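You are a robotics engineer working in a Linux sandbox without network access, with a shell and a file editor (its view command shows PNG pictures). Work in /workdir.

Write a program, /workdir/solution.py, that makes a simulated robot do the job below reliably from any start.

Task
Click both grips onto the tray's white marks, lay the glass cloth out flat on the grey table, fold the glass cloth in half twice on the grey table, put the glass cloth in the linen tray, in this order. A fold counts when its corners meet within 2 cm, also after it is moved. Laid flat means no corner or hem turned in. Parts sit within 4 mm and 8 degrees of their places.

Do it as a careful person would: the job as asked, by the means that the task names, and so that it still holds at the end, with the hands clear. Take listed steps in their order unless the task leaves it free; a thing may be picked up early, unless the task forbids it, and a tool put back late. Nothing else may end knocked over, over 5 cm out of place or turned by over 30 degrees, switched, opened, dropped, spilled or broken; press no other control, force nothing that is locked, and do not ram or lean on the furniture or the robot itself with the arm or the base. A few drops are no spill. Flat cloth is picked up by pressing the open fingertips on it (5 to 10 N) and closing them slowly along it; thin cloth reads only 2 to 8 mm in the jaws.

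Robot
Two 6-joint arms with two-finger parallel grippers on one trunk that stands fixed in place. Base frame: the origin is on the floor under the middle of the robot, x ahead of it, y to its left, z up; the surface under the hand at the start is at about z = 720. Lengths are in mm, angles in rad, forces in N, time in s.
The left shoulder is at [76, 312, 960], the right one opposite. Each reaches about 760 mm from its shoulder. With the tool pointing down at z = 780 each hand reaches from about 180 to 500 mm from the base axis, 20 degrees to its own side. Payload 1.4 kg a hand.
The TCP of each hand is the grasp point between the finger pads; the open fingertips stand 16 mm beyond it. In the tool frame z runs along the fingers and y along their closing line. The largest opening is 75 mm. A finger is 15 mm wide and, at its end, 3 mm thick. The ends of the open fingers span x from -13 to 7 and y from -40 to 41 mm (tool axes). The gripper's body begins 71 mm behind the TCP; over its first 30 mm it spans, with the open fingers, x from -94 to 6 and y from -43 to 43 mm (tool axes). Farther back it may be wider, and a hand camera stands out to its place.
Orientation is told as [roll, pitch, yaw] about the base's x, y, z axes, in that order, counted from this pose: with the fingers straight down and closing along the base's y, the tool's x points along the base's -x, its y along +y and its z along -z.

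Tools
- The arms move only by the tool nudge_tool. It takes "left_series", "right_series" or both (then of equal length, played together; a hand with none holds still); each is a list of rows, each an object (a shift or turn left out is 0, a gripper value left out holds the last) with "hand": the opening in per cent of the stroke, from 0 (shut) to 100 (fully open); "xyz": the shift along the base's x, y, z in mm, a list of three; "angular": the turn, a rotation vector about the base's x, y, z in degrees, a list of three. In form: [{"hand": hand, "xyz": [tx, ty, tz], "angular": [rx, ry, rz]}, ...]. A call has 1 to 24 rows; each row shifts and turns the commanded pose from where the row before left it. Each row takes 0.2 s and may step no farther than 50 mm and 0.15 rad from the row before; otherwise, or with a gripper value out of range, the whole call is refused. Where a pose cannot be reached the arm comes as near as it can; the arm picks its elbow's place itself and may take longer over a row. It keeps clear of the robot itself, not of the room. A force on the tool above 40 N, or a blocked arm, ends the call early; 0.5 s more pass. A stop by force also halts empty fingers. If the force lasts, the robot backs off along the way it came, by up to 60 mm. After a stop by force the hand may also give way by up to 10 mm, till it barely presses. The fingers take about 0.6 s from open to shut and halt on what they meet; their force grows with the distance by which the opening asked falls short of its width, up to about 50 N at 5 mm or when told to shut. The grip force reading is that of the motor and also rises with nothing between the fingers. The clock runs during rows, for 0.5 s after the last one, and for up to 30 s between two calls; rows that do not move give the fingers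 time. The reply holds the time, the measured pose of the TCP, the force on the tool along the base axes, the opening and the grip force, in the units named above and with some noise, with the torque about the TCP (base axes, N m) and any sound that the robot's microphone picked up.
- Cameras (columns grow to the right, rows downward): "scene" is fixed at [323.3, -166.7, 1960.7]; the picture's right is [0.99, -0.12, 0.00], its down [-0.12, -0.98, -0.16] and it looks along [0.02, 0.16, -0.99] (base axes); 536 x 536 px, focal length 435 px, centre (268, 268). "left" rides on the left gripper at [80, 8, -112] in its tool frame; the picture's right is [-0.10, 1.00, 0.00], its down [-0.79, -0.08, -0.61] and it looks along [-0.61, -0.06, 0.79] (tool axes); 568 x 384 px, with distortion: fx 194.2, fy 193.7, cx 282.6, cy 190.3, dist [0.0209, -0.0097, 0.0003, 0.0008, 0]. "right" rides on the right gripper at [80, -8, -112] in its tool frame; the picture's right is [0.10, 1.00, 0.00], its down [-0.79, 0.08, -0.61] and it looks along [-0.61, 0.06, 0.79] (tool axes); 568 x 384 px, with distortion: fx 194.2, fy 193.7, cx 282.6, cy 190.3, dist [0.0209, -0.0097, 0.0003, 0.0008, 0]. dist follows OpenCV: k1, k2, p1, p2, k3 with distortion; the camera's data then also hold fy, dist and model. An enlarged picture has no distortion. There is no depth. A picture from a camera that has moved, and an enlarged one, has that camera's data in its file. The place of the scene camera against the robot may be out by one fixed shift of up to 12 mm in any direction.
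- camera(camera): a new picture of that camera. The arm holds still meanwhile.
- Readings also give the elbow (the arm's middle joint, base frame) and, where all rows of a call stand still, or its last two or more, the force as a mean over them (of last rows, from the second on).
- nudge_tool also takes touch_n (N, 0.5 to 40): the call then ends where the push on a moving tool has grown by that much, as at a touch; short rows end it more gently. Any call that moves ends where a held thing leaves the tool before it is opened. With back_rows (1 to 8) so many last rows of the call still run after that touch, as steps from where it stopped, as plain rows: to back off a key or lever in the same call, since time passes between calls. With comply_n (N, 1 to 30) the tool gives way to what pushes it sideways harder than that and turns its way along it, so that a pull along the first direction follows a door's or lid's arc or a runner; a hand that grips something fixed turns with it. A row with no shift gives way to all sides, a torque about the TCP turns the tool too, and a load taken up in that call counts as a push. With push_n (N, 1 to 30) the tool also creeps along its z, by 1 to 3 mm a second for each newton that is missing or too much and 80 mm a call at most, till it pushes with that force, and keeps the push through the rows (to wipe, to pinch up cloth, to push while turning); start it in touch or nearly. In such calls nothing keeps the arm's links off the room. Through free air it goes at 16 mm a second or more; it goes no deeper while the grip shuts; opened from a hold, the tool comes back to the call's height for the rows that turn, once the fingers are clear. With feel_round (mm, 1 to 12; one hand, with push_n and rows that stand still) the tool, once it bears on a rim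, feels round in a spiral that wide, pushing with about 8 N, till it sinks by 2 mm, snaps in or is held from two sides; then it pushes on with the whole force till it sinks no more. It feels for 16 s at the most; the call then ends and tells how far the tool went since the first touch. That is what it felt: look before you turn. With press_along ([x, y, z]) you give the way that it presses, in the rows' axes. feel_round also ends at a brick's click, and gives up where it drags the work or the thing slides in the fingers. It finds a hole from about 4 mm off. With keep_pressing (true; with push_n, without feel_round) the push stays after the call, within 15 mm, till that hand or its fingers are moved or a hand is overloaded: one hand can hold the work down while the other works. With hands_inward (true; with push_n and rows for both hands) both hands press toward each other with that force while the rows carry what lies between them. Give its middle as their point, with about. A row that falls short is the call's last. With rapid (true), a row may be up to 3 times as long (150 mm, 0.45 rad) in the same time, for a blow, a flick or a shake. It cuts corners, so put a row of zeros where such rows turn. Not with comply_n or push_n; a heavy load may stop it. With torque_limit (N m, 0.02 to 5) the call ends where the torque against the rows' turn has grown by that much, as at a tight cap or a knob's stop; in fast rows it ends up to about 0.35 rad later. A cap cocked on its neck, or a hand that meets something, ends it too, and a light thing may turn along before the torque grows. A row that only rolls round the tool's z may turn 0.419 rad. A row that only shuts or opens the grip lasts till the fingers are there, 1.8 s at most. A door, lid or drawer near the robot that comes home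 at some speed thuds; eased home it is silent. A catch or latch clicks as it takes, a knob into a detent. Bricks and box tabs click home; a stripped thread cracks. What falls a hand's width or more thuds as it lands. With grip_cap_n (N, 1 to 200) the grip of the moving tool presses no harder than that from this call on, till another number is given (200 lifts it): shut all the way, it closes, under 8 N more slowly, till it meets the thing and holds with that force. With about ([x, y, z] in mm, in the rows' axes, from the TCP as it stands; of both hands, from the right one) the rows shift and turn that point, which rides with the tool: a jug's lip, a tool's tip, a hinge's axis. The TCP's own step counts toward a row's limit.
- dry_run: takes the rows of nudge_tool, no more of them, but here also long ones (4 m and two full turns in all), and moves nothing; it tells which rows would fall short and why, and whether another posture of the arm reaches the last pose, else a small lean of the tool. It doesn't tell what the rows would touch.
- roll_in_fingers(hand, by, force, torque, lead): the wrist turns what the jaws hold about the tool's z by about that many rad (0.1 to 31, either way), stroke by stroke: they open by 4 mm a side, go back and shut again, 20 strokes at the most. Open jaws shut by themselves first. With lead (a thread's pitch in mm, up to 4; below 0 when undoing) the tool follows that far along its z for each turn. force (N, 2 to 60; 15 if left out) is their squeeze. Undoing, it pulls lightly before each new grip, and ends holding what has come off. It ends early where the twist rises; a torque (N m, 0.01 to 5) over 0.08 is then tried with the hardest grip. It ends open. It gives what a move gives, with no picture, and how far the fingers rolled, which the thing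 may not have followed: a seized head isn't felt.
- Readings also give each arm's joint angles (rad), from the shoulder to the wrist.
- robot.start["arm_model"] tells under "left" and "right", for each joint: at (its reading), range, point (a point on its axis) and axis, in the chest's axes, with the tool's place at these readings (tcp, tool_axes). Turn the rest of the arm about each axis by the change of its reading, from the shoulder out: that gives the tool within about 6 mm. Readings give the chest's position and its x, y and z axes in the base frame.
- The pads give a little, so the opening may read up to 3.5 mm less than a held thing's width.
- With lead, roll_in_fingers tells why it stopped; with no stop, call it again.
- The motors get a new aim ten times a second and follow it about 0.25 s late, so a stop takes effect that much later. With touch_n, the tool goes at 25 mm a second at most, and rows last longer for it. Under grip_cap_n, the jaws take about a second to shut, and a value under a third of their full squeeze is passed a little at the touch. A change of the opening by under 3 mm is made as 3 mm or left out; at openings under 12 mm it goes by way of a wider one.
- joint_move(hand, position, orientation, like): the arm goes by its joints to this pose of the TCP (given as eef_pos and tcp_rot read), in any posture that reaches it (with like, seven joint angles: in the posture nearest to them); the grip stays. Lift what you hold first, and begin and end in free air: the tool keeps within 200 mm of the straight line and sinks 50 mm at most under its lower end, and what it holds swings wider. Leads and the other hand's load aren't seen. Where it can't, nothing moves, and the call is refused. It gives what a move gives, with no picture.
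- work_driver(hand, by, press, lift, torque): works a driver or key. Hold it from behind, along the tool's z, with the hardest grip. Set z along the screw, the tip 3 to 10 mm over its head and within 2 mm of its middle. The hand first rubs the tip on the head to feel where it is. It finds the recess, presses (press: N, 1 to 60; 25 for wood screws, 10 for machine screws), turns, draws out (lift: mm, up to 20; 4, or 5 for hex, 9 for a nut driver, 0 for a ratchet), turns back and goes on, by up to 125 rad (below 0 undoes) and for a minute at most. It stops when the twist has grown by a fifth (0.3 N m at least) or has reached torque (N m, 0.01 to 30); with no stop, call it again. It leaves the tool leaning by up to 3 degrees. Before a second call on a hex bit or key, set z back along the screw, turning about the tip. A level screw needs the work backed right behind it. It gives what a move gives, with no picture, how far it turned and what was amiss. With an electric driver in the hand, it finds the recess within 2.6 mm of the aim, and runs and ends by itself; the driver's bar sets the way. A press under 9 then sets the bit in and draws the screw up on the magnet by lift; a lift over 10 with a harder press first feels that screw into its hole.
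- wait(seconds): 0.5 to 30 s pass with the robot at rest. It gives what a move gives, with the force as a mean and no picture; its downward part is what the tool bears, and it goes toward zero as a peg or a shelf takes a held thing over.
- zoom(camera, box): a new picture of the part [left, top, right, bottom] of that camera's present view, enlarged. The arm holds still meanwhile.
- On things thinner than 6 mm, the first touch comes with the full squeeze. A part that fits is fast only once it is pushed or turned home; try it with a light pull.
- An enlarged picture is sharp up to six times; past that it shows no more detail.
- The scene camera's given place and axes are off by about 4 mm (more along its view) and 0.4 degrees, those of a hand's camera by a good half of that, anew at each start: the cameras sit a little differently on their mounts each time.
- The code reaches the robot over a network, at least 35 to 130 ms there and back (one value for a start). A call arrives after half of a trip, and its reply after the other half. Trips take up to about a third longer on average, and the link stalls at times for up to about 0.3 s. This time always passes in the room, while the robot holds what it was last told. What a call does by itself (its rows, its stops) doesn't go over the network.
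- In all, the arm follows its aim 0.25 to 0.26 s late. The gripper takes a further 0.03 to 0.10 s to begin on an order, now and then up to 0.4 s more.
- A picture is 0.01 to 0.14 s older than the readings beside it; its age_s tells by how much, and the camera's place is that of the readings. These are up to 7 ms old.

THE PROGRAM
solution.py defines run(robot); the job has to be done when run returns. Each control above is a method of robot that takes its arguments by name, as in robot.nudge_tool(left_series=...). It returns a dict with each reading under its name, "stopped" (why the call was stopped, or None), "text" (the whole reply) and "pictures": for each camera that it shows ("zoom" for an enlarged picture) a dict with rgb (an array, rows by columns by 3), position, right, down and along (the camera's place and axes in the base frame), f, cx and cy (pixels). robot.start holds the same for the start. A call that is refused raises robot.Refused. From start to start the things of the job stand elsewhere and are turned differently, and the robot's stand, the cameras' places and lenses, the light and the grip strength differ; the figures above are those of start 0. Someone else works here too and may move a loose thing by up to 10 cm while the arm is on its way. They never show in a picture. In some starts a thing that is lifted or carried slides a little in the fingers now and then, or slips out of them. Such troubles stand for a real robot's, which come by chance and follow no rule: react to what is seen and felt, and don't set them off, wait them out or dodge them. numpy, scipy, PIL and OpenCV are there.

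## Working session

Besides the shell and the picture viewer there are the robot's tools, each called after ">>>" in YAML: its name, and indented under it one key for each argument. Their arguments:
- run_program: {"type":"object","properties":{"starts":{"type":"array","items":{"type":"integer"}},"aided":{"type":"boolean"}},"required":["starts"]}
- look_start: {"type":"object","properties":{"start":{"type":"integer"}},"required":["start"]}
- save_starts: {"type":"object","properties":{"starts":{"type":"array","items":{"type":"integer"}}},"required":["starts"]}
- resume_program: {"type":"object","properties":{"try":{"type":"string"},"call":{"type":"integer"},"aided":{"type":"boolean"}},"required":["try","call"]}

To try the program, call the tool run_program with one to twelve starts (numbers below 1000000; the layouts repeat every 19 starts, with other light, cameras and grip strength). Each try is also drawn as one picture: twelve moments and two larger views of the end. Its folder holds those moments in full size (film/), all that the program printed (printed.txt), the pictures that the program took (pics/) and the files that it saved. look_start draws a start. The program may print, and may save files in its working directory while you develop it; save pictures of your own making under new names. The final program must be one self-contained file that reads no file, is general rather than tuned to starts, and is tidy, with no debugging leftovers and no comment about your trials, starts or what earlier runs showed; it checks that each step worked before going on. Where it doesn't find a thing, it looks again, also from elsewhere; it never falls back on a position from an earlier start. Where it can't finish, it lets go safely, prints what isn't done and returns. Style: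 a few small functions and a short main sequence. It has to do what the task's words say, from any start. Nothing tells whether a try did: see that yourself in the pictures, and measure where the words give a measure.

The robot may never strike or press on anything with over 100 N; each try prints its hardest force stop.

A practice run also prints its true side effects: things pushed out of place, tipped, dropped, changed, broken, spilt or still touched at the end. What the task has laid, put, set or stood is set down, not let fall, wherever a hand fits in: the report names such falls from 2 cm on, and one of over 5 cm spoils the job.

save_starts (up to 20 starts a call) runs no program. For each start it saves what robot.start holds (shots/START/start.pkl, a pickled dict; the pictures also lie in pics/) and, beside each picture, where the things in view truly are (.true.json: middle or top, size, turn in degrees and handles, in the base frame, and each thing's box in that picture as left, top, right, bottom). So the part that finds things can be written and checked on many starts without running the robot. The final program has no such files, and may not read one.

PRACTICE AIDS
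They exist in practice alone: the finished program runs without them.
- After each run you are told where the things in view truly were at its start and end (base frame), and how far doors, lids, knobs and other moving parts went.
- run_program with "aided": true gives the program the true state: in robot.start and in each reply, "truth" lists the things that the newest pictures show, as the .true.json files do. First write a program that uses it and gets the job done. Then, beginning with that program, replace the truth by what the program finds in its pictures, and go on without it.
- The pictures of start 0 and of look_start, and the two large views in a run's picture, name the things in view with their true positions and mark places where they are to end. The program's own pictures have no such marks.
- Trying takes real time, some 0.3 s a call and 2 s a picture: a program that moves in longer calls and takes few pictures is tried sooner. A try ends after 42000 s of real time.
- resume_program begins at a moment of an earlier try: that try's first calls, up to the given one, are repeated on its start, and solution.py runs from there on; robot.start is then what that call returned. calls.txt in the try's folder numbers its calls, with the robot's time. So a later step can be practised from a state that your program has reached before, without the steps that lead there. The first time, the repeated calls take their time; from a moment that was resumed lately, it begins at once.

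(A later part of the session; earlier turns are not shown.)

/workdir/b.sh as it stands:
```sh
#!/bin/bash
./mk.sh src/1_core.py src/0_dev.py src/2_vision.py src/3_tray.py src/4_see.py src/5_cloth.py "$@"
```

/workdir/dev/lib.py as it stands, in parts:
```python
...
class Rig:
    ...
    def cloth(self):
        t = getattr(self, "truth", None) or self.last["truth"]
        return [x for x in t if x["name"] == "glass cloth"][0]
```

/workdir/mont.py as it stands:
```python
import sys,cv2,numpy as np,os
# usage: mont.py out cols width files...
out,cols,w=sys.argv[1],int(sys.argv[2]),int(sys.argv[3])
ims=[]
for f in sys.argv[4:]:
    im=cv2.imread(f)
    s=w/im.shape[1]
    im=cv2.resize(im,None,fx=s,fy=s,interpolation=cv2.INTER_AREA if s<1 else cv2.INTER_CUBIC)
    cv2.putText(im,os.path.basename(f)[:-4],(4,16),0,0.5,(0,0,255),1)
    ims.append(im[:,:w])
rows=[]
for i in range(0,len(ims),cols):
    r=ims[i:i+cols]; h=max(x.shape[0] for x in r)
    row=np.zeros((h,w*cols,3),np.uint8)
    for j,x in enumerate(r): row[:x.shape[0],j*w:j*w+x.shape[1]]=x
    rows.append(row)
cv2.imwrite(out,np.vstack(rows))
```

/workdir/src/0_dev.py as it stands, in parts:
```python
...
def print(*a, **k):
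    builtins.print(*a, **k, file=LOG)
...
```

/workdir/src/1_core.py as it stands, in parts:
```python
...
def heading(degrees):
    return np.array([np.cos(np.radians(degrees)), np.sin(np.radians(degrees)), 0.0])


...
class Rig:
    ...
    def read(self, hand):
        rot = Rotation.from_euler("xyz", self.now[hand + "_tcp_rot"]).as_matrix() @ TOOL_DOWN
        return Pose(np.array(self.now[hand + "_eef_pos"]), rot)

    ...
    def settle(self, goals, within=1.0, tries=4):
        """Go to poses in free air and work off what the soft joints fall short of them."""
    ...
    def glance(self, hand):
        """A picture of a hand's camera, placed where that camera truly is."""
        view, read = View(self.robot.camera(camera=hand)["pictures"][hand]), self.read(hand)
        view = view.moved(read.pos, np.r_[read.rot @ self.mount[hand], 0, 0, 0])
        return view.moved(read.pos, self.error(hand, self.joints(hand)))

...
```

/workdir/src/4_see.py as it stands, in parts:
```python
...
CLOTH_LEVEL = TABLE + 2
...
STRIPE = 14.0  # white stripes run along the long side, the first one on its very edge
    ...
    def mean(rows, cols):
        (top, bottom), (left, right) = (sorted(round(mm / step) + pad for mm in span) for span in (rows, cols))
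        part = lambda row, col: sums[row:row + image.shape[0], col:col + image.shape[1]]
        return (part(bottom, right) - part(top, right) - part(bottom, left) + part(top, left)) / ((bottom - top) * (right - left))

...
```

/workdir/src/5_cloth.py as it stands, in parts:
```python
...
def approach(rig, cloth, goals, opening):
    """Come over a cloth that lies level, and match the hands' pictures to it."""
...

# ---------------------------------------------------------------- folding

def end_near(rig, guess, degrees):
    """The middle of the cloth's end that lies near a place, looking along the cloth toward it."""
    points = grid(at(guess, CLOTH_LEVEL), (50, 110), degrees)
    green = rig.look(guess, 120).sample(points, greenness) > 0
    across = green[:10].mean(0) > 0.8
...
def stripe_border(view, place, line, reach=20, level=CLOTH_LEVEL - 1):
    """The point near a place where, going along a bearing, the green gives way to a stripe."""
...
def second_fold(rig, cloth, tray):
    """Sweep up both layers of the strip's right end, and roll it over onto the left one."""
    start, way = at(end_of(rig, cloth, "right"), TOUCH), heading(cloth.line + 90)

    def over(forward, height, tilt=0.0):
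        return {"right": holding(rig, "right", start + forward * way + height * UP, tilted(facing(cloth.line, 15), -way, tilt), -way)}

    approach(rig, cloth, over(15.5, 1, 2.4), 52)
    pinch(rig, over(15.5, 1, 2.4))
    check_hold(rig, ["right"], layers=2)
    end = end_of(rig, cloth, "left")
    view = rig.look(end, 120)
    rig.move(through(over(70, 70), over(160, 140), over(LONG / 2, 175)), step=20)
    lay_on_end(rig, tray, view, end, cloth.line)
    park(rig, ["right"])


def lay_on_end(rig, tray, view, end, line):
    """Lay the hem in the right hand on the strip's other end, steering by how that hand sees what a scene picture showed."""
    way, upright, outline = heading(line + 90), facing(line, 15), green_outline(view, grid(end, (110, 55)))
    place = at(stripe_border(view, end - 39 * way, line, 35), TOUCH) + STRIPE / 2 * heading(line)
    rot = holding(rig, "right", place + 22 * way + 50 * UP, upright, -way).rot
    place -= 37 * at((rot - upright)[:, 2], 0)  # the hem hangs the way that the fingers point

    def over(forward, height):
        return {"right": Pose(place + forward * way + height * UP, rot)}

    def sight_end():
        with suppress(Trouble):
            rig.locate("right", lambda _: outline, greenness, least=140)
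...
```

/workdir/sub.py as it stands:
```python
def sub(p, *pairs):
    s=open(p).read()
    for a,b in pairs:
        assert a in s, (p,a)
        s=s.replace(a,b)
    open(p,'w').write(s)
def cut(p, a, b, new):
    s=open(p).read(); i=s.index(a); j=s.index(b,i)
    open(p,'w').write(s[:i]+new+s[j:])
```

View /workdir/m.png

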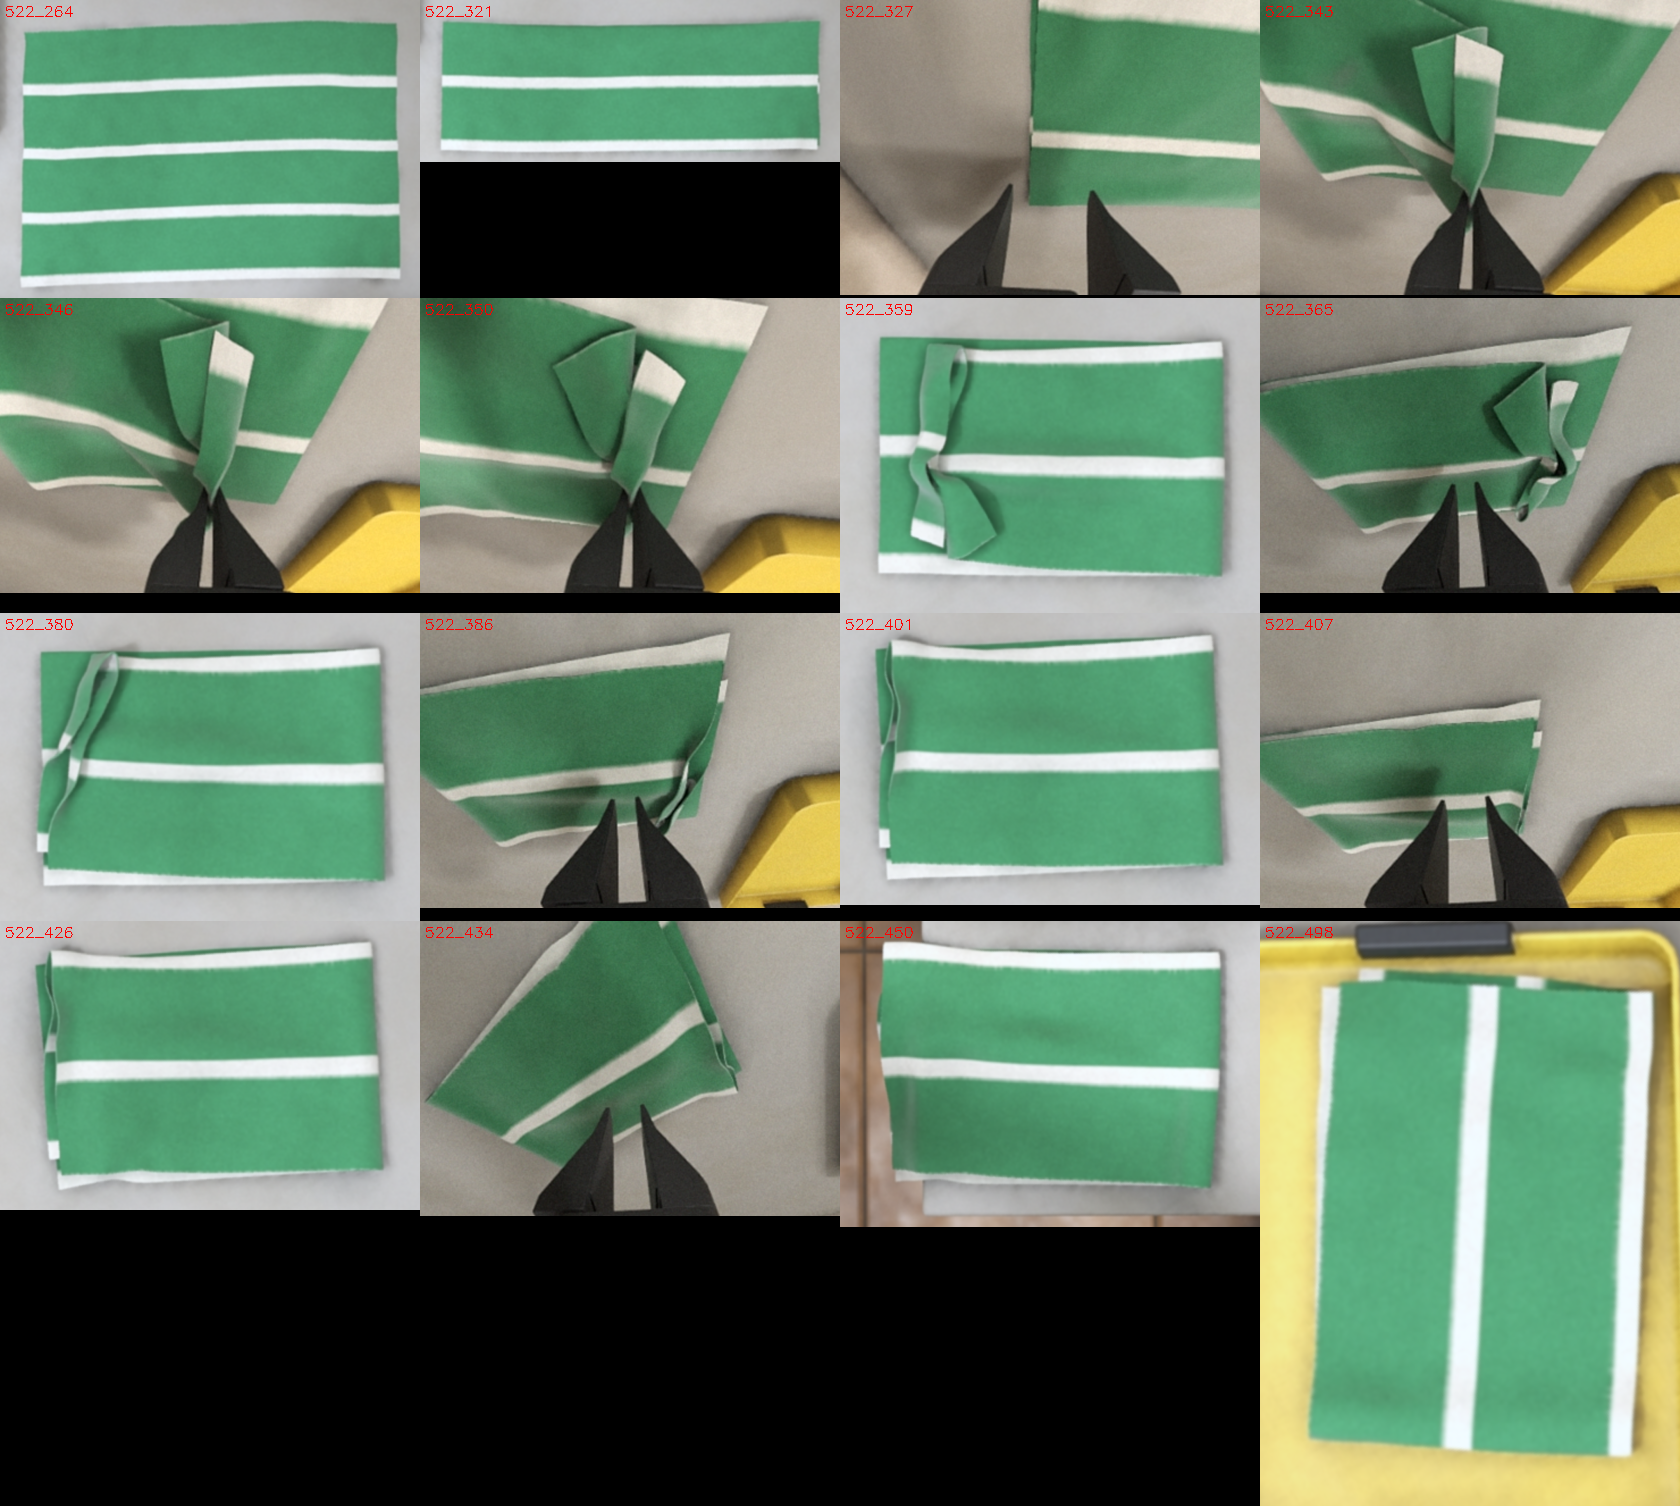

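```bash
cd /workdir && cat > dev/u23.py <<'E'
import sys,glob,re,numpy as np,cv2
from scipy import ndimage
f=lambda s:[float(x) for x in re.findall(r'-?\d+\.?\d*',s)]
out=[]
for run in sys.argv[1:]:
  for d in sorted(glob.glob(f'runs/{run}_start*')):
    try: T=open(d+'/log.txt').read()
    except: continue
    if 'STEP fold2' not in T: continue
    S=T.split('STEP fold2')[-1].split('STEP ')[0]
    n=[int(x) for x in re.findall(r'locate#(\d+)',S)]
    try: ro=f([l for l in S.split('\n') if 'rolled' in l][0])[0]
    except: continue
    im=cv2.imread(f'{d}/d{n[1]+1:03d}_peek.png').astype(float)
    H,W=im.shape[:2]
    g=(im[...,1]-im[...,2])/(im[...,1]+im[...,2]+20)
    dark=(im.max(-1)<85)&(g<0.08)
    dark=ndimage.binary_opening(dark,iterations=1)
    lab,_=ndimage.label(dark); m=lab==lab[H-3,int(W*0.76)]
    r,c=np.nonzero(m); ty=r.min(); tx=int(c[r<=ty+2].mean())
    col=g[:,tx+16:tx+24].mean(1)<0.12; col2=g[:,tx-20:tx-12].mean(1)<0.12
    def bord(col):
        lab,k=ndimage.label(col); best=min(range(1,k+1),key=lambda i:abs(np.nonzero(lab==i)[0].mean()-ty)); q=np.nonzero(lab==best)[0]; return np.array([q.min(),q.max()+1])
    try: b=(bord(col)+bord(col2))/2
    except: b=np.array([0,1])
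    pos=(ty-b[0])/(b[1]-b[0])*14
    sh=f([l for l in S.split('\n') if 'shut' in l][0])
    tr=[l for l in S.split('\n') if 'TRUE cloth' in l]
    fin=f([l for l in T.split('\n') if 'TRUE cloth' in l][-1].split('13:')[1]) if tr else [0]
    pre=[l for l in T.split('STEP slide')[0].split('\n') if 'TRUE cloth' in l]
    c=np.array(f(pre[-1])[:12]).reshape(4,3) if pre else np.zeros((4,3))
    out.append((pos,d[5:],b[1]-b[0],sh[0],ro,max(fin),c[3,0]-c[0,0],c[2,0]-c[1,0]))
    cv2.imwrite(f'/tmp/p{d[5:8]}_{d[-3:]}.png',im[max(ty-70,0):ty+50,max(tx-180,0):tx+60].astype(np.uint8))
for o in sorted(out): print('%5.1f %s px %.0f drift %.1f rolled %3.0f max %.0f  T3 %3.0f T2 %3.0f'%o)
E
python3 dev/u23.py 171 177 185 187 188 195; python3 mont.py m.png 6 260 /tmp/p195_*.png /tmp/p188_*.png
```

```text
-125.7 188_start384 px 24 drift 2.4 rolled  26 max 11  T3   3 T2   1
-109.8 195_start144 px 28 drift 1.5 rolled  22 max 7  T3   3 T2   1
-109.0 188_start144 px 28 drift 1.3 rolled  23 max 8  T3   1 T2  -2
-99.6 185_start118 px 30 drift 0.6 rolled  12 max 16  T3   8 T2  -4
 -0.2 188_start142 px 86 drift 1.0 rolled   9 max 12  T3  10 T2  14
 -0.2 188_start139 px 91 drift 1.7 rolled  69 max 9  T3   5 T2  -3
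 -0.2 188_start140 px 92 drift 0.9 rolled  11 max 12  T3   9 T2   1
  0.0 177_start108 px 94 drift 2.5 rolled  10 max 12  T3   2 T2   0
  0.2 188_start145 px 90 drift -0.6 rolled  12 max 11  T3   5 T2   2
  0.4 171_start94 px 93 drift 1.6 rolled  78 max 15  T3   4 T2   0
  0.4 177_start89 px 92 drift 1.9 rolled  81 max 20  T3   5 T2   8
  0.4 187_start130 px 92 drift 2.0 rolled   8 max 10  T3   8 T2  -1
  0.5 185_start119 px 93 drift 2.3 rolled  29 max 17  T3   1 T2  -3
  0.5 188_start127 px 93 drift 1.5 rolled  10 max 20  T3   8 T2  -5
  0.6 185_start506 px 90 drift 0.6 rolled  21 max 13  T3   9 T2   9
  0.7 187_start131 px 92 drift 2.3 rolled  26 max 20  T3  -7 T2  -2
  0.7 195_start148 px 96 drift 1.6 rolled  18 max 8  T3   5 T2   5
  0.8 195_start154 px 96 drift 0.9 rolled  67 max 6  T3   6 T2   3
  0.9 187_start135 px 96 drift 1.2 rolled  16 max 16  T3  10 T2  12
  1.0 177_start106 px 94 drift 1.4 rolled   6 max 80  T3  16 T2   6
  1.0 177_start113 px 96 drift 2.2 rolled  11 max 8  T3   7 T2   6
  1.0 185_start511 px 96 drift 1.3 rolled  14 max 8  T3   2 T2  -5
  1.1 171_start102 px 101 drift 1.7 rolled  34 max 19  T3   3 T2  -7
  1.7 187_start137 px 102 drift 1.2 rolled  34 max 88  T3  13 T2  12
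  1.7 188_start137 px 102 drift 1.7 rolled  16 max 11  T3   4 T2   2
  2.3 187_start134 px 30 drift 2.8 rolled  18 max 10  T3   9 T2  10
  2.7 188_start141 px 31 drift 1.9 rolled  22 max 12  T3   5 T2   6
  3.1 185_start115 px 30 drift 1.1 rolled  13 max 12  T3  10 T2   8
  3.2 171_start88 px 30 drift 2.7 rolled  22 max 11  T3   3 T2  -2
  3.3 187_start132 px 32 drift 1.2 rolled  73 max 11  T3   9 T2   2
  3.4 171_start101 px 31 drift 0.2 rolled  13 max 10  T3   2 T2   0
  3.7 187_start128 px 30 drift 2.7 rolled  15 max 20  T3  -5 T2 -12
  3.8 195_start127 px 33 drift 2.3 rolled  85 max 14  T3   3 T2  -1
  3.8 185_start112 px 31 drift 1.8 rolled  25 max 18  T3  13 T2  15
  4.0 185_start103 px 30 drift 2.2 rolled  23 max 10  T3  -2 T2   0
  4.2 187_start133 px 30 drift 3.2 rolled  28 max 10  T3   4 T2   2
  4.3 188_start128 px 31 drift 3.8 rolled  14 max 14  T3   4 T2  -1
  4.4 171_start92 px 32 drift 2.5 rolled  29 max 12  T3   1 T2   1
  4.4 185_start500 px 32 drift 1.7 rolled  11 max 16  T3   8 T2   5
  4.4 171_start96 px 28 drift 1.9 rolled  42 max 15  T3   1 T2  -4
  4.7 185_start114 px 30 drift 2.2 rolled  12 max 10  T3   8 T2  10
  4.9 195_start150 px 34 drift 2.3 rolled  17 max 15  T3   2 T2   1
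  5.5 195_start149 px 30 drift 1.1 rolled   9 max 9  T3   2 T2  -3
  6.0 195_start155 px 30 drift 3.2 rolled  23 max 7  T3   0 T2  -3
  6.1 177_start105 px 30 drift 1.6 rolled  11 max 14  T3   8 T2   6
  6.1 177_start107 px 30 drift 4.0 rolled  24 max 8  T3   7 T2   5
  6.1 171_start95 px 31 drift 2.3 rolled  28 max 21  T3  -8 T2  -9
  6.1 185_start104 px 32 drift 2.3 rolled  14 max 13  T3   9 T2  -1
  6.3 187_start129 px 31 drift 1.1 rolled  18 max 12  T3   9 T2   9
  6.5 195_start151 px 32 drift 2.6 rolled  66 max 11  T3   4 T2   1
  6.5 171_start98 px 29 drift 4.8 rolled  38 max 23  T3  -4 T2  -6
  6.6 177_start111 px 32 drift 1.6 rolled  81 max 24  T3   3 T2 -10
  6.6 195_start143 px 32 drift 2.4 rolled  29 max 11  T3  -1 T2  -6
  6.8 185_start116 px 31 drift 2.2 rolled  88 max 16  T3  11 T2   8
  6.9 171_start99 px 30 drift 3.0 rolled  30 max 12  T3   3 T2   2
  7.0 188_start146 px 32 drift 3.3 rolled  26 max 14  T3  -2 T2  -9
  7.4 195_start152 px 28 drift 2.0 rolled   8 max 9  T3   4 T2   3
  7.6 171_start97 px 30 drift 4.5 rolled  80 max 24  T3  -1 T2   1
  7.9 188_start143 px 31 drift 1.8 rolled  22 max 21  T3  -4 T2  -6
  8.2 171_start100 px 30 drift 1.2 rolled  28 max 12  T3   6 T2   4
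  8.2 177_start110 px 96 drift 1.6 rolled  20 max 12  T3   7 T2  -1
  8.4 195_start147 px 29 drift 3.7 rolled  92 max 33  T3  25 T2  11
  8.7 195_start153 px 98 drift 1.5 rolled  18 max 18  T3   1 T2 -12
  8.7 177_start109 px 30 drift 2.9 rolled  12 max 10  T3   4 T2   2
  9.2 187_start138 px 28 drift 1.3 rolled  40 max 16  T3   7 T2   7
  9.3 187_start136 px 28 drift 1.9 rolled  28 max 16  T3   7 T2  -4
  9.9 185_start117 px 30 drift 3.0 rolled  27 max 15  T3   0 T2   0
```

View /workdir/m.png

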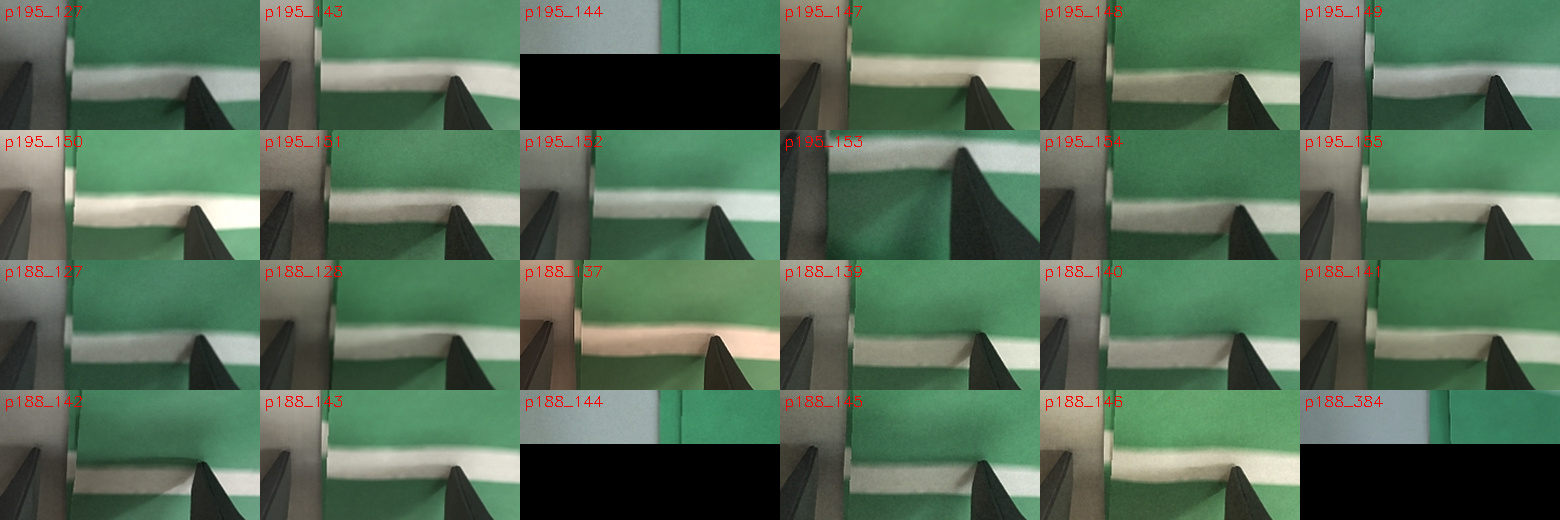

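```bash
cd /workdir && python3 - <<'E'
from sub import sub, cut
sub('src/5_cloth.py',
('''    approach(rig, cloth, over(15.5, 1, 2.4), 52)
''','''    approach(rig, cloth, over(15.5, 1, 2.4), 52)
    rig.settle(over(15.5, 9, 2.4))
    stripe = stripe_border(rig.glance("right"), start + 18 * way, cloth.line, level=CLOTH_LEVEL)
    print("   aside", (stripe - start) @ heading(cloth.line) + HEM_HOLD)  # DEV
    start += ((stripe - start) @ heading(cloth.line) + HEM_HOLD) * heading(cloth.line)
'''),
("TOUCH) + STRIPE / 2 * heading(line)\n    rot = holding","TOUCH) + (HEM_HOLD + 1.5) * heading(line)\n    rot = holding"),
('''# ---------------------------------------------------------------- folding

''','''# ---------------------------------------------------------------- folding

HEM_HOLD = 3.5  # how far into its stripe the strip's end is held; further from the corners, they would droop


'''))
E
./b.sh src/6_main.py; sed -i 's/    lab,k=ndimage.label(col); best=min(range(1,k+1),key=lambda i:abs(np.nonzero(lab==i)\[0\].mean()-ty))/    lab,k=ndimage.label(col); best=min(range(1,k+1),key=lambda i:abs(np.nonzero(lab==i)[0].min()-ty))/; s/col=g\[:,tx+16:tx+24\]/col=g[:,tx+34:tx+42]/; s/col2=g\[:,tx-20:tx-12\]/col2=g[:,tx-42:tx-34]/; s/pos=(ty-b\[0\])\/(b\[1\]-b\[0\])\*14/pos=(ty-b[0])\/30.5*14/' dev/u23.py; python3 dev/u23.py 195
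```

```text
built
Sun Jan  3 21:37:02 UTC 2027
-99.6 195_start144 px 29 drift 1.5 rolled  22 max 7  T3   3 T2   1
  1.8 195_start148 px 30 drift 1.6 rolled  18 max 8  T3   5 T2   5
  2.1 195_start154 px 30 drift 0.9 rolled  67 max 6  T3   6 T2   3
  3.7 195_start127 px 30 drift 2.3 rolled  85 max 14  T3   3 T2  -1
  4.6 195_start149 px 28 drift 1.1 rolled   9 max 9  T3   2 T2  -3
  5.0 195_start150 px 32 drift 2.3 rolled  17 max 15  T3   2 T2   1
  5.7 195_start155 px 29 drift 3.2 rolled  23 max 7  T3   0 T2  -3
  6.2 195_start143 px 31 drift 2.4 rolled  29 max 11  T3  -1 T2  -6
  6.2 195_start151 px 30 drift 2.6 rolled  66 max 11  T3   4 T2   1
  6.4 195_start152 px 27 drift 2.0 rolled   8 max 9  T3   4 T2   3
  7.8 195_start147 px 29 drift 3.7 rolled  92 max 33  T3  25 T2  11
 11.0 195_start153 px 60 drift 1.5 rolled  18 max 18  T3   1 T2 -12
```

>>> run_program:
  starts: [147,522,156,157,158,159,160,161,162,163,164,165]
  aided: true

```text
start 147: the program ran to its end; ended at 478 s after 502 calls; force stops 0; side effects: none; picture: runs/197_start147/film.png
truly, at the start (base frame, mm): linen tray middle [449.0, 234.0, 740.0], turned -84.0 degrees; tray grip middle [398.0, 249.0, 736.0], turned -84.0 degrees; tray grip middle [501.0, 220.0, 736.0], turned -84.0 degrees; glass cloth middle [489.0, -268.0, 738.0], its own corners [[434.0, -154.0, 721.0], [576.0, -178.0, 721.0], [482.0, -300.0, 743.0], [325.0, -360.0, 722.0]], 30% lying open; grey table top [597.0, -61.0, 720.0], turned -90.0 degrees; linen tray top [449.0, 234.0, 725.0], turned 6.0 degrees
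truly, at the end (base frame, mm): linen tray middle [455.0, 242.0, 740.0], turned -82.0 degrees; tray grip middle [294.0, 218.0, 759.0], turned -82.0 degrees; tray grip middle [616.0, 265.0, 759.0], turned -82.0 degrees; glass cloth middle [462.0, 242.0, 728.0], its own corners [[573.0, 336.0, 728.0], [571.0, 332.0, 726.0], [571.0, 330.0, 731.0], [573.0, 333.0, 729.0]], 26% lying open; grey table top [597.0, -61.0, 720.0], turned -90.0 degrees; linen tray top [455.0, 242.0, 725.0], turned 8.0 degrees

start 522: the program ran to its end; ended at 490 s after 480 calls; force stops 0; side effects: none; picture: runs/197_start522/film.png
truly, at the start (base frame, mm): linen tray middle [505.0, 218.0, 740.0], turned -92.0 degrees; tray grip middle [456.0, 240.0, 736.0], turned -92.0 degrees; tray grip middle [555.0, 196.0, 736.0], turned -92.0 degrees; glass cloth middle [539.0, -318.0, 738.0], its own corners [[484.0, -204.0, 721.0], [626.0, -228.0, 721.0], [532.0, -350.0, 743.0], [375.0, -410.0, 722.0]], 30% lying open; grey table top [647.0, -111.0, 720.0], turned -90.0 degrees; linen tray top [505.0, 218.0, 725.0], turned -2.0 degrees
truly, at the end (base frame, mm): linen tray middle [518.0, 224.0, 740.0], turned -91.0 degrees; tray grip middle [355.0, 226.0, 759.0], turned -91.0 degrees; tray grip middle [681.0, 222.0, 759.0], turned -90.0 degrees; glass cloth middle [538.0, 219.0, 728.0], its own corners [[664.0, 292.0, 728.0], [661.0, 288.0, 726.0], [657.0, 282.0, 735.0], [662.0, 290.0, 729.0]], 26% lying open; grey table top [647.0, -111.0, 720.0], turned -90.0 degrees; linen tray top [518.0, 224.0, 725.0], turned -1.0 degrees

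start 156: the program ran to its end; ended at 715 s after 678 calls; force stops 0; side effects: none; picture: runs/197_start156/film.png
truly, at the start (base frame, mm): linen tray middle [390.0, 259.0, 740.0], turned -89.0 degrees; tray grip middle [339.0, 278.0, 736.0], turned -89.0 degrees; tray grip middle [440.0, 240.0, 736.0], turned -89.0 degrees; glass cloth middle [439.0, -268.0, 738.0], its own corners [[384.0, -154.0, 721.0], [526.0, -178.0, 721.0], [432.0, -300.0, 743.0], [275.0, -360.0, 722.0]], 30% lying open; grey table top [547.0, -61.0, 720.0], turned -90.0 degrees; linen tray top [390.0, 259.0, 725.0], turned 1.0 degrees
truly, at the end (base frame, mm): linen tray middle [401.0, 267.0, 740.0], turned -87.0 degrees; tray grip middle [238.0, 258.0, 759.0], turned -87.0 degrees; tray grip middle [563.0, 277.0, 759.0], turned -87.0 degrees; glass cloth middle [422.0, 270.0, 730.0], its own corners [[545.0, 347.0, 728.0], [543.0, 343.0, 726.0], [525.0, 360.0, 726.0], [495.0, 342.0, 736.0]], 28% lying open; grey table top [547.0, -61.0, 720.0], turned -90.0 degrees; linen tray top [401.0, 267.0, 725.0], turned 3.0 degrees

start 157: the program ran to its end; ended at 494 s after 499 calls; force stops 0; side effects: none; picture: runs/197_start157/film.png
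truly, at the start (base frame, mm): linen tray middle [447.0, 250.0, 740.0], turned -99.0 degrees; tray grip middle [401.0, 278.0, 736.0], turned -99.0 degrees; tray grip middle [493.0, 222.0, 736.0], turned -99.0 degrees; glass cloth middle [489.0, -268.0, 738.0], its own corners [[434.0, -154.0, 721.0], [576.0, -178.0, 721.0], [482.0, -300.0, 743.0], [325.0, -360.0, 722.0]], 30% lying open; grey table top [597.0, -61.0, 720.0], turned -90.0 degrees; linen tray top [447.0, 250.0, 725.0], turned -9.0 degrees
truly, at the end (base frame, mm): linen tray middle [456.0, 255.0, 740.0], turned -97.0 degrees; tray grip middle [295.0, 275.0, 759.0], turned -97.0 degrees; tray grip middle [618.0, 235.0, 759.0], turned -97.0 degrees; glass cloth middle [463.0, 242.0, 728.0], its own corners [[595.0, 305.0, 727.0], [591.0, 298.0, 726.0], [587.0, 306.0, 731.0], [593.0, 307.0, 728.0]], 26% lying open; grey table top [597.0, -61.0, 720.0], turned -90.0 degrees; linen tray top [456.0, 255.0, 725.0], turned -7.0 degrees

start 158: the program ran to its end; ended at 501 s after 504 calls; force stops 0; side effects: none; picture: runs/197_start158/film.png
truly, at the start (base frame, mm): linen tray middle [392.0, 369.0, 740.0], turned -91.0 degrees; tray grip middle [343.0, 390.0, 736.0], turned -91.0 degrees; tray grip middle [442.0, 348.0, 736.0], turned -91.0 degrees; glass cloth middle [439.0, -168.0, 738.0], its own corners [[384.0, -54.0, 721.0], [526.0, -78.0, 721.0], [432.0, -200.0, 743.0], [275.0, -260.0, 722.0]], 30% lying open; grey table top [547.0, 39.0, 720.0], turned -90.0 degrees; linen tray top [392.0, 369.0, 725.0], turned -1.0 degrees
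truly, at the end (base frame, mm): linen tray middle [401.0, 376.0, 740.0], turned -90.0 degrees; tray grip middle [238.0, 376.0, 759.0], turned -90.0 degrees; tray grip middle [564.0, 376.0, 759.0], turned -89.0 degrees; glass cloth middle [435.0, 373.0, 729.0], its own corners [[555.0, 447.0, 728.0], [554.0, 447.0, 726.0], [550.0, 456.0, 731.0], [554.0, 454.0, 728.0]], 25% lying open; grey table top [547.0, 39.0, 720.0], turned -90.0 degrees; linen tray top [401.0, 376.0, 725.0], turned 0.0 degrees

start 159: the program ran to its end; ended at 531 s after 542 calls; force stops 0; side effects: none; picture: runs/197_start159/film.png
truly, at the start (base frame, mm): linen tray middle [392.0, 319.0, 740.0], turned -91.0 degrees; tray grip middle [343.0, 340.0, 736.0], turned -91.0 degrees; tray grip middle [442.0, 298.0, 736.0], turned -91.0 degrees; glass cloth middle [439.0, -218.0, 738.0], its own corners [[384.0, -104.0, 721.0], [526.0, -128.0, 721.0], [432.0, -250.0, 743.0], [275.0, -310.0, 722.0]], 30% lying open; grey table top [547.0, -11.0, 720.0], turned -90.0 degrees; linen tray top [392.0, 319.0, 725.0], turned -1.0 degrees
truly, at the end (base frame, mm): linen tray middle [397.0, 326.0, 740.0], turned -91.0 degrees; tray grip middle [234.0, 327.0, 759.0], turned -91.0 degrees; tray grip middle [560.0, 324.0, 759.0], turned -91.0 degrees; glass cloth middle [395.0, 328.0, 728.0], its own corners [[512.0, 412.0, 728.0], [509.0, 403.0, 726.0], [515.0, 406.0, 730.0], [518.0, 407.0, 728.0]], 27% lying open; grey table top [547.0, -11.0, 720.0], turned -90.0 degrees; linen tray top [397.0, 326.0, 725.0], turned -1.0 degrees

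start 160: the program ran to its end; ended at 521 s after 519 calls; force stops 0; side effects: none; picture: runs/197_start160/film.png
truly, at the start (base frame, mm): linen tray middle [446.0, 254.0, 740.0], turned -87.0 degrees; tray grip middle [395.0, 271.0, 736.0], turned -87.0 degrees; tray grip middle [497.0, 237.0, 736.0], turned -87.0 degrees; glass cloth middle [489.0, -268.0, 738.0], its own corners [[434.0, -154.0, 721.0], [576.0, -178.0, 721.0], [482.0, -300.0, 743.0], [325.0, -360.0, 722.0]], 30% lying open; grey table top [597.0, -61.0, 720.0], turned -90.0 degrees; linen tray top [446.0, 254.0, 725.0], turned 3.0 degrees
truly, at the end (base frame, mm): linen tray middle [458.0, 263.0, 740.0], turned -85.0 degrees; tray grip middle [296.0, 250.0, 759.0], turned -85.0 degrees; tray grip middle [620.0, 277.0, 759.0], turned -85.0 degrees; glass cloth middle [467.0, 266.0, 728.0], its own corners [[578.0, 359.0, 728.0], [573.0, 353.0, 726.0], [577.0, 358.0, 735.0], [579.0, 358.0, 729.0]], 26% lying open; grey table top [597.0, -61.0, 720.0], turned -90.0 degrees; linen tray top [458.0, 263.0, 725.0], turned 5.0 degrees

start 161: the program ran to its end; ended at 517 s after 518 calls; force stops 0; side effects: none; picture: runs/197_start161/film.png
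truly, at the start (base frame, mm): linen tray middle [505.0, 218.0, 740.0], turned -92.0 degrees; tray grip middle [456.0, 240.0, 736.0], turned -92.0 degrees; tray grip middle [555.0, 196.0, 736.0], turned -92.0 degrees; glass cloth middle [539.0, -318.0, 738.0], its own corners [[484.0, -204.0, 721.0], [626.0, -228.0, 721.0], [532.0, -350.0, 743.0], [375.0, -410.0, 722.0]], 30% lying open; grey table top [647.0, -111.0, 720.0], turned -90.0 degrees; linen tray top [505.0, 218.0, 725.0], turned -2.0 degrees
truly, at the end (base frame, mm): linen tray middle [515.0, 228.0, 740.0], turned -89.0 degrees; tray grip middle [352.0, 225.0, 759.0], turned -89.0 degrees; tray grip middle [678.0, 232.0, 759.0], turned -89.0 degrees; glass cloth middle [530.0, 217.0, 728.0], its own corners [[648.0, 301.0, 727.0], [646.0, 294.0, 726.0], [646.0, 298.0, 731.0], [648.0, 300.0, 729.0]], 26% lying open; grey table top [647.0, -111.0, 720.0], turned -90.0 degrees; linen tray top [515.0, 228.0, 725.0], turned 1.0 degrees

start 162: the program ran to its end; ended at 513 s after 525 calls; force stops 0; side effects: none; picture: runs/197_start162/film.png
truly, at the start (base frame, mm): linen tray middle [401.0, 353.0, 740.0], turned -92.0 degrees; tray grip middle [352.0, 375.0, 736.0], turned -92.0 degrees; tray grip middle [450.0, 331.0, 736.0], turned -92.0 degrees; glass cloth middle [439.0, -168.0, 738.0], its own corners [[384.0, -54.0, 721.0], [526.0, -78.0, 721.0], [432.0, -200.0, 743.0], [275.0, -260.0, 722.0]], 30% lying open; grey table top [547.0, 39.0, 720.0], turned -90.0 degrees; linen tray top [401.0, 353.0, 725.0], turned -2.0 degrees
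truly, at the end (base frame, mm): linen tray middle [408.0, 358.0, 740.0], turned -90.0 degrees; tray grip middle [245.0, 359.0, 759.0], turned -91.0 degrees; tray grip middle [571.0, 357.0, 759.0], turned -90.0 degrees; glass cloth middle [419.0, 352.0, 728.0], its own corners [[536.0, 436.0, 727.0], [537.0, 428.0, 726.0], [530.0, 437.0, 730.0], [533.0, 440.0, 727.0]], 26% lying open; grey table top [547.0, 39.0, 720.0], turned -90.0 degrees; linen tray top [408.0, 358.0, 725.0], turned 0.0 degrees

start 163: the program ran to its end; ended at 514 s after 504 calls; force stops 0; side effects: none; picture: runs/197_start163/film.png
truly, at the start (base frame, mm): linen tray middle [392.0, 298.0, 740.0], turned -86.0 degrees; tray grip middle [341.0, 314.0, 736.0], turned -86.0 degrees; tray grip middle [443.0, 281.0, 736.0], turned -86.0 degrees; glass cloth middle [439.0, -218.0, 738.0], its own corners [[384.0, -104.0, 721.0], [526.0, -128.0, 721.0], [432.0, -250.0, 743.0], [275.0, -310.0, 722.0]], 30% lying open; grey table top [547.0, -11.0, 720.0], turned -90.0 degrees; linen tray top [392.0, 298.0, 725.0], turned 4.0 degrees
truly, at the end (base frame, mm): linen tray middle [400.0, 308.0, 740.0], turned -83.0 degrees; tray grip middle [238.0, 289.0, 759.0], turned -83.0 degrees; tray grip middle [562.0, 327.0, 759.0], turned -83.0 degrees; glass cloth middle [407.0, 312.0, 728.0], its own corners [[523.0, 395.0, 728.0], [521.0, 390.0, 726.0], [517.0, 402.0, 731.0], [528.0, 398.0, 729.0]], 27% lying open; grey table top [547.0, -11.0, 720.0], turned -90.0 degrees; linen tray top [400.0, 308.0, 725.0], turned 7.0 degrees

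start 164: the program ran to its end; ended at 507 s after 510 calls; force stops 0; side effects: none; picture: runs/197_start164/film.png
truly, at the start (base frame, mm): linen tray middle [499.0, 259.0, 740.0], turned -95.0 degrees; tray grip middle [451.0, 283.0, 736.0], turned -95.0 degrees; tray grip middle [547.0, 234.0, 736.0], turned -95.0 degrees; glass cloth middle [539.0, -268.0, 738.0], its own corners [[484.0, -154.0, 721.0], [626.0, -178.0, 721.0], [532.0, -300.0, 743.0], [375.0, -360.0, 722.0]], 30% lying open; grey table top [647.0, -61.0, 720.0], turned -90.0 degrees; linen tray top [499.0, 259.0, 725.0], turned -5.0 degrees
truly, at the end (base frame, mm): linen tray middle [508.0, 267.0, 740.0], turned -91.0 degrees; tray grip middle [345.0, 271.0, 759.0], turned -92.0 degrees; tray grip middle [671.0, 263.0, 759.0], turned -91.0 degrees; glass cloth middle [520.0, 266.0, 728.0], its own corners [[644.0, 340.0, 727.0], [641.0, 332.0, 726.0], [639.0, 342.0, 730.0], [642.0, 343.0, 727.0]], 26% lying open; grey table top [647.0, -61.0, 720.0], turned -90.0 degrees; linen tray top [508.0, 267.0, 725.0], turned -1.0 degrees

start 165: the program ran to its end; ended at 634 s after 653 calls; force stops 0; side effects: none; picture: runs/197_start165/film.png
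truly, at the start (base frame, mm): linen tray middle [394.0, 358.0, 740.0], turned -94.0 degrees; tray grip middle [346.0, 382.0, 736.0], turned -94.0 degrees; tray grip middle [443.0, 335.0, 736.0], turned -94.0 degrees; glass cloth middle [439.0, -168.0, 738.0], its own corners [[384.0, -54.0, 721.0], [526.0, -78.0, 721.0], [432.0, -200.0, 743.0], [275.0, -260.0, 722.0]], 30% lying open; grey table top [547.0, 39.0, 720.0], turned -90.0 degrees; linen tray top [394.0, 358.0, 725.0], turned -4.0 degrees
truly, at the end (base frame, mm): linen tray middle [406.0, 368.0, 740.0], turned -91.0 degrees; tray grip middle [243.0, 371.0, 759.0], turned -91.0 degrees; tray grip middle [569.0, 365.0, 759.0], turned -92.0 degrees; glass cloth middle [439.0, 368.0, 728.0], its own corners [[560.0, 447.0, 728.0], [558.0, 442.0, 726.0], [557.0, 439.0, 736.0], [561.0, 442.0, 729.0]], 26% lying open; grey table top [547.0, 39.0, 720.0], turned -90.0 degrees; linen tray top [406.0, 368.0, 725.0], turned -1.0 degrees
```

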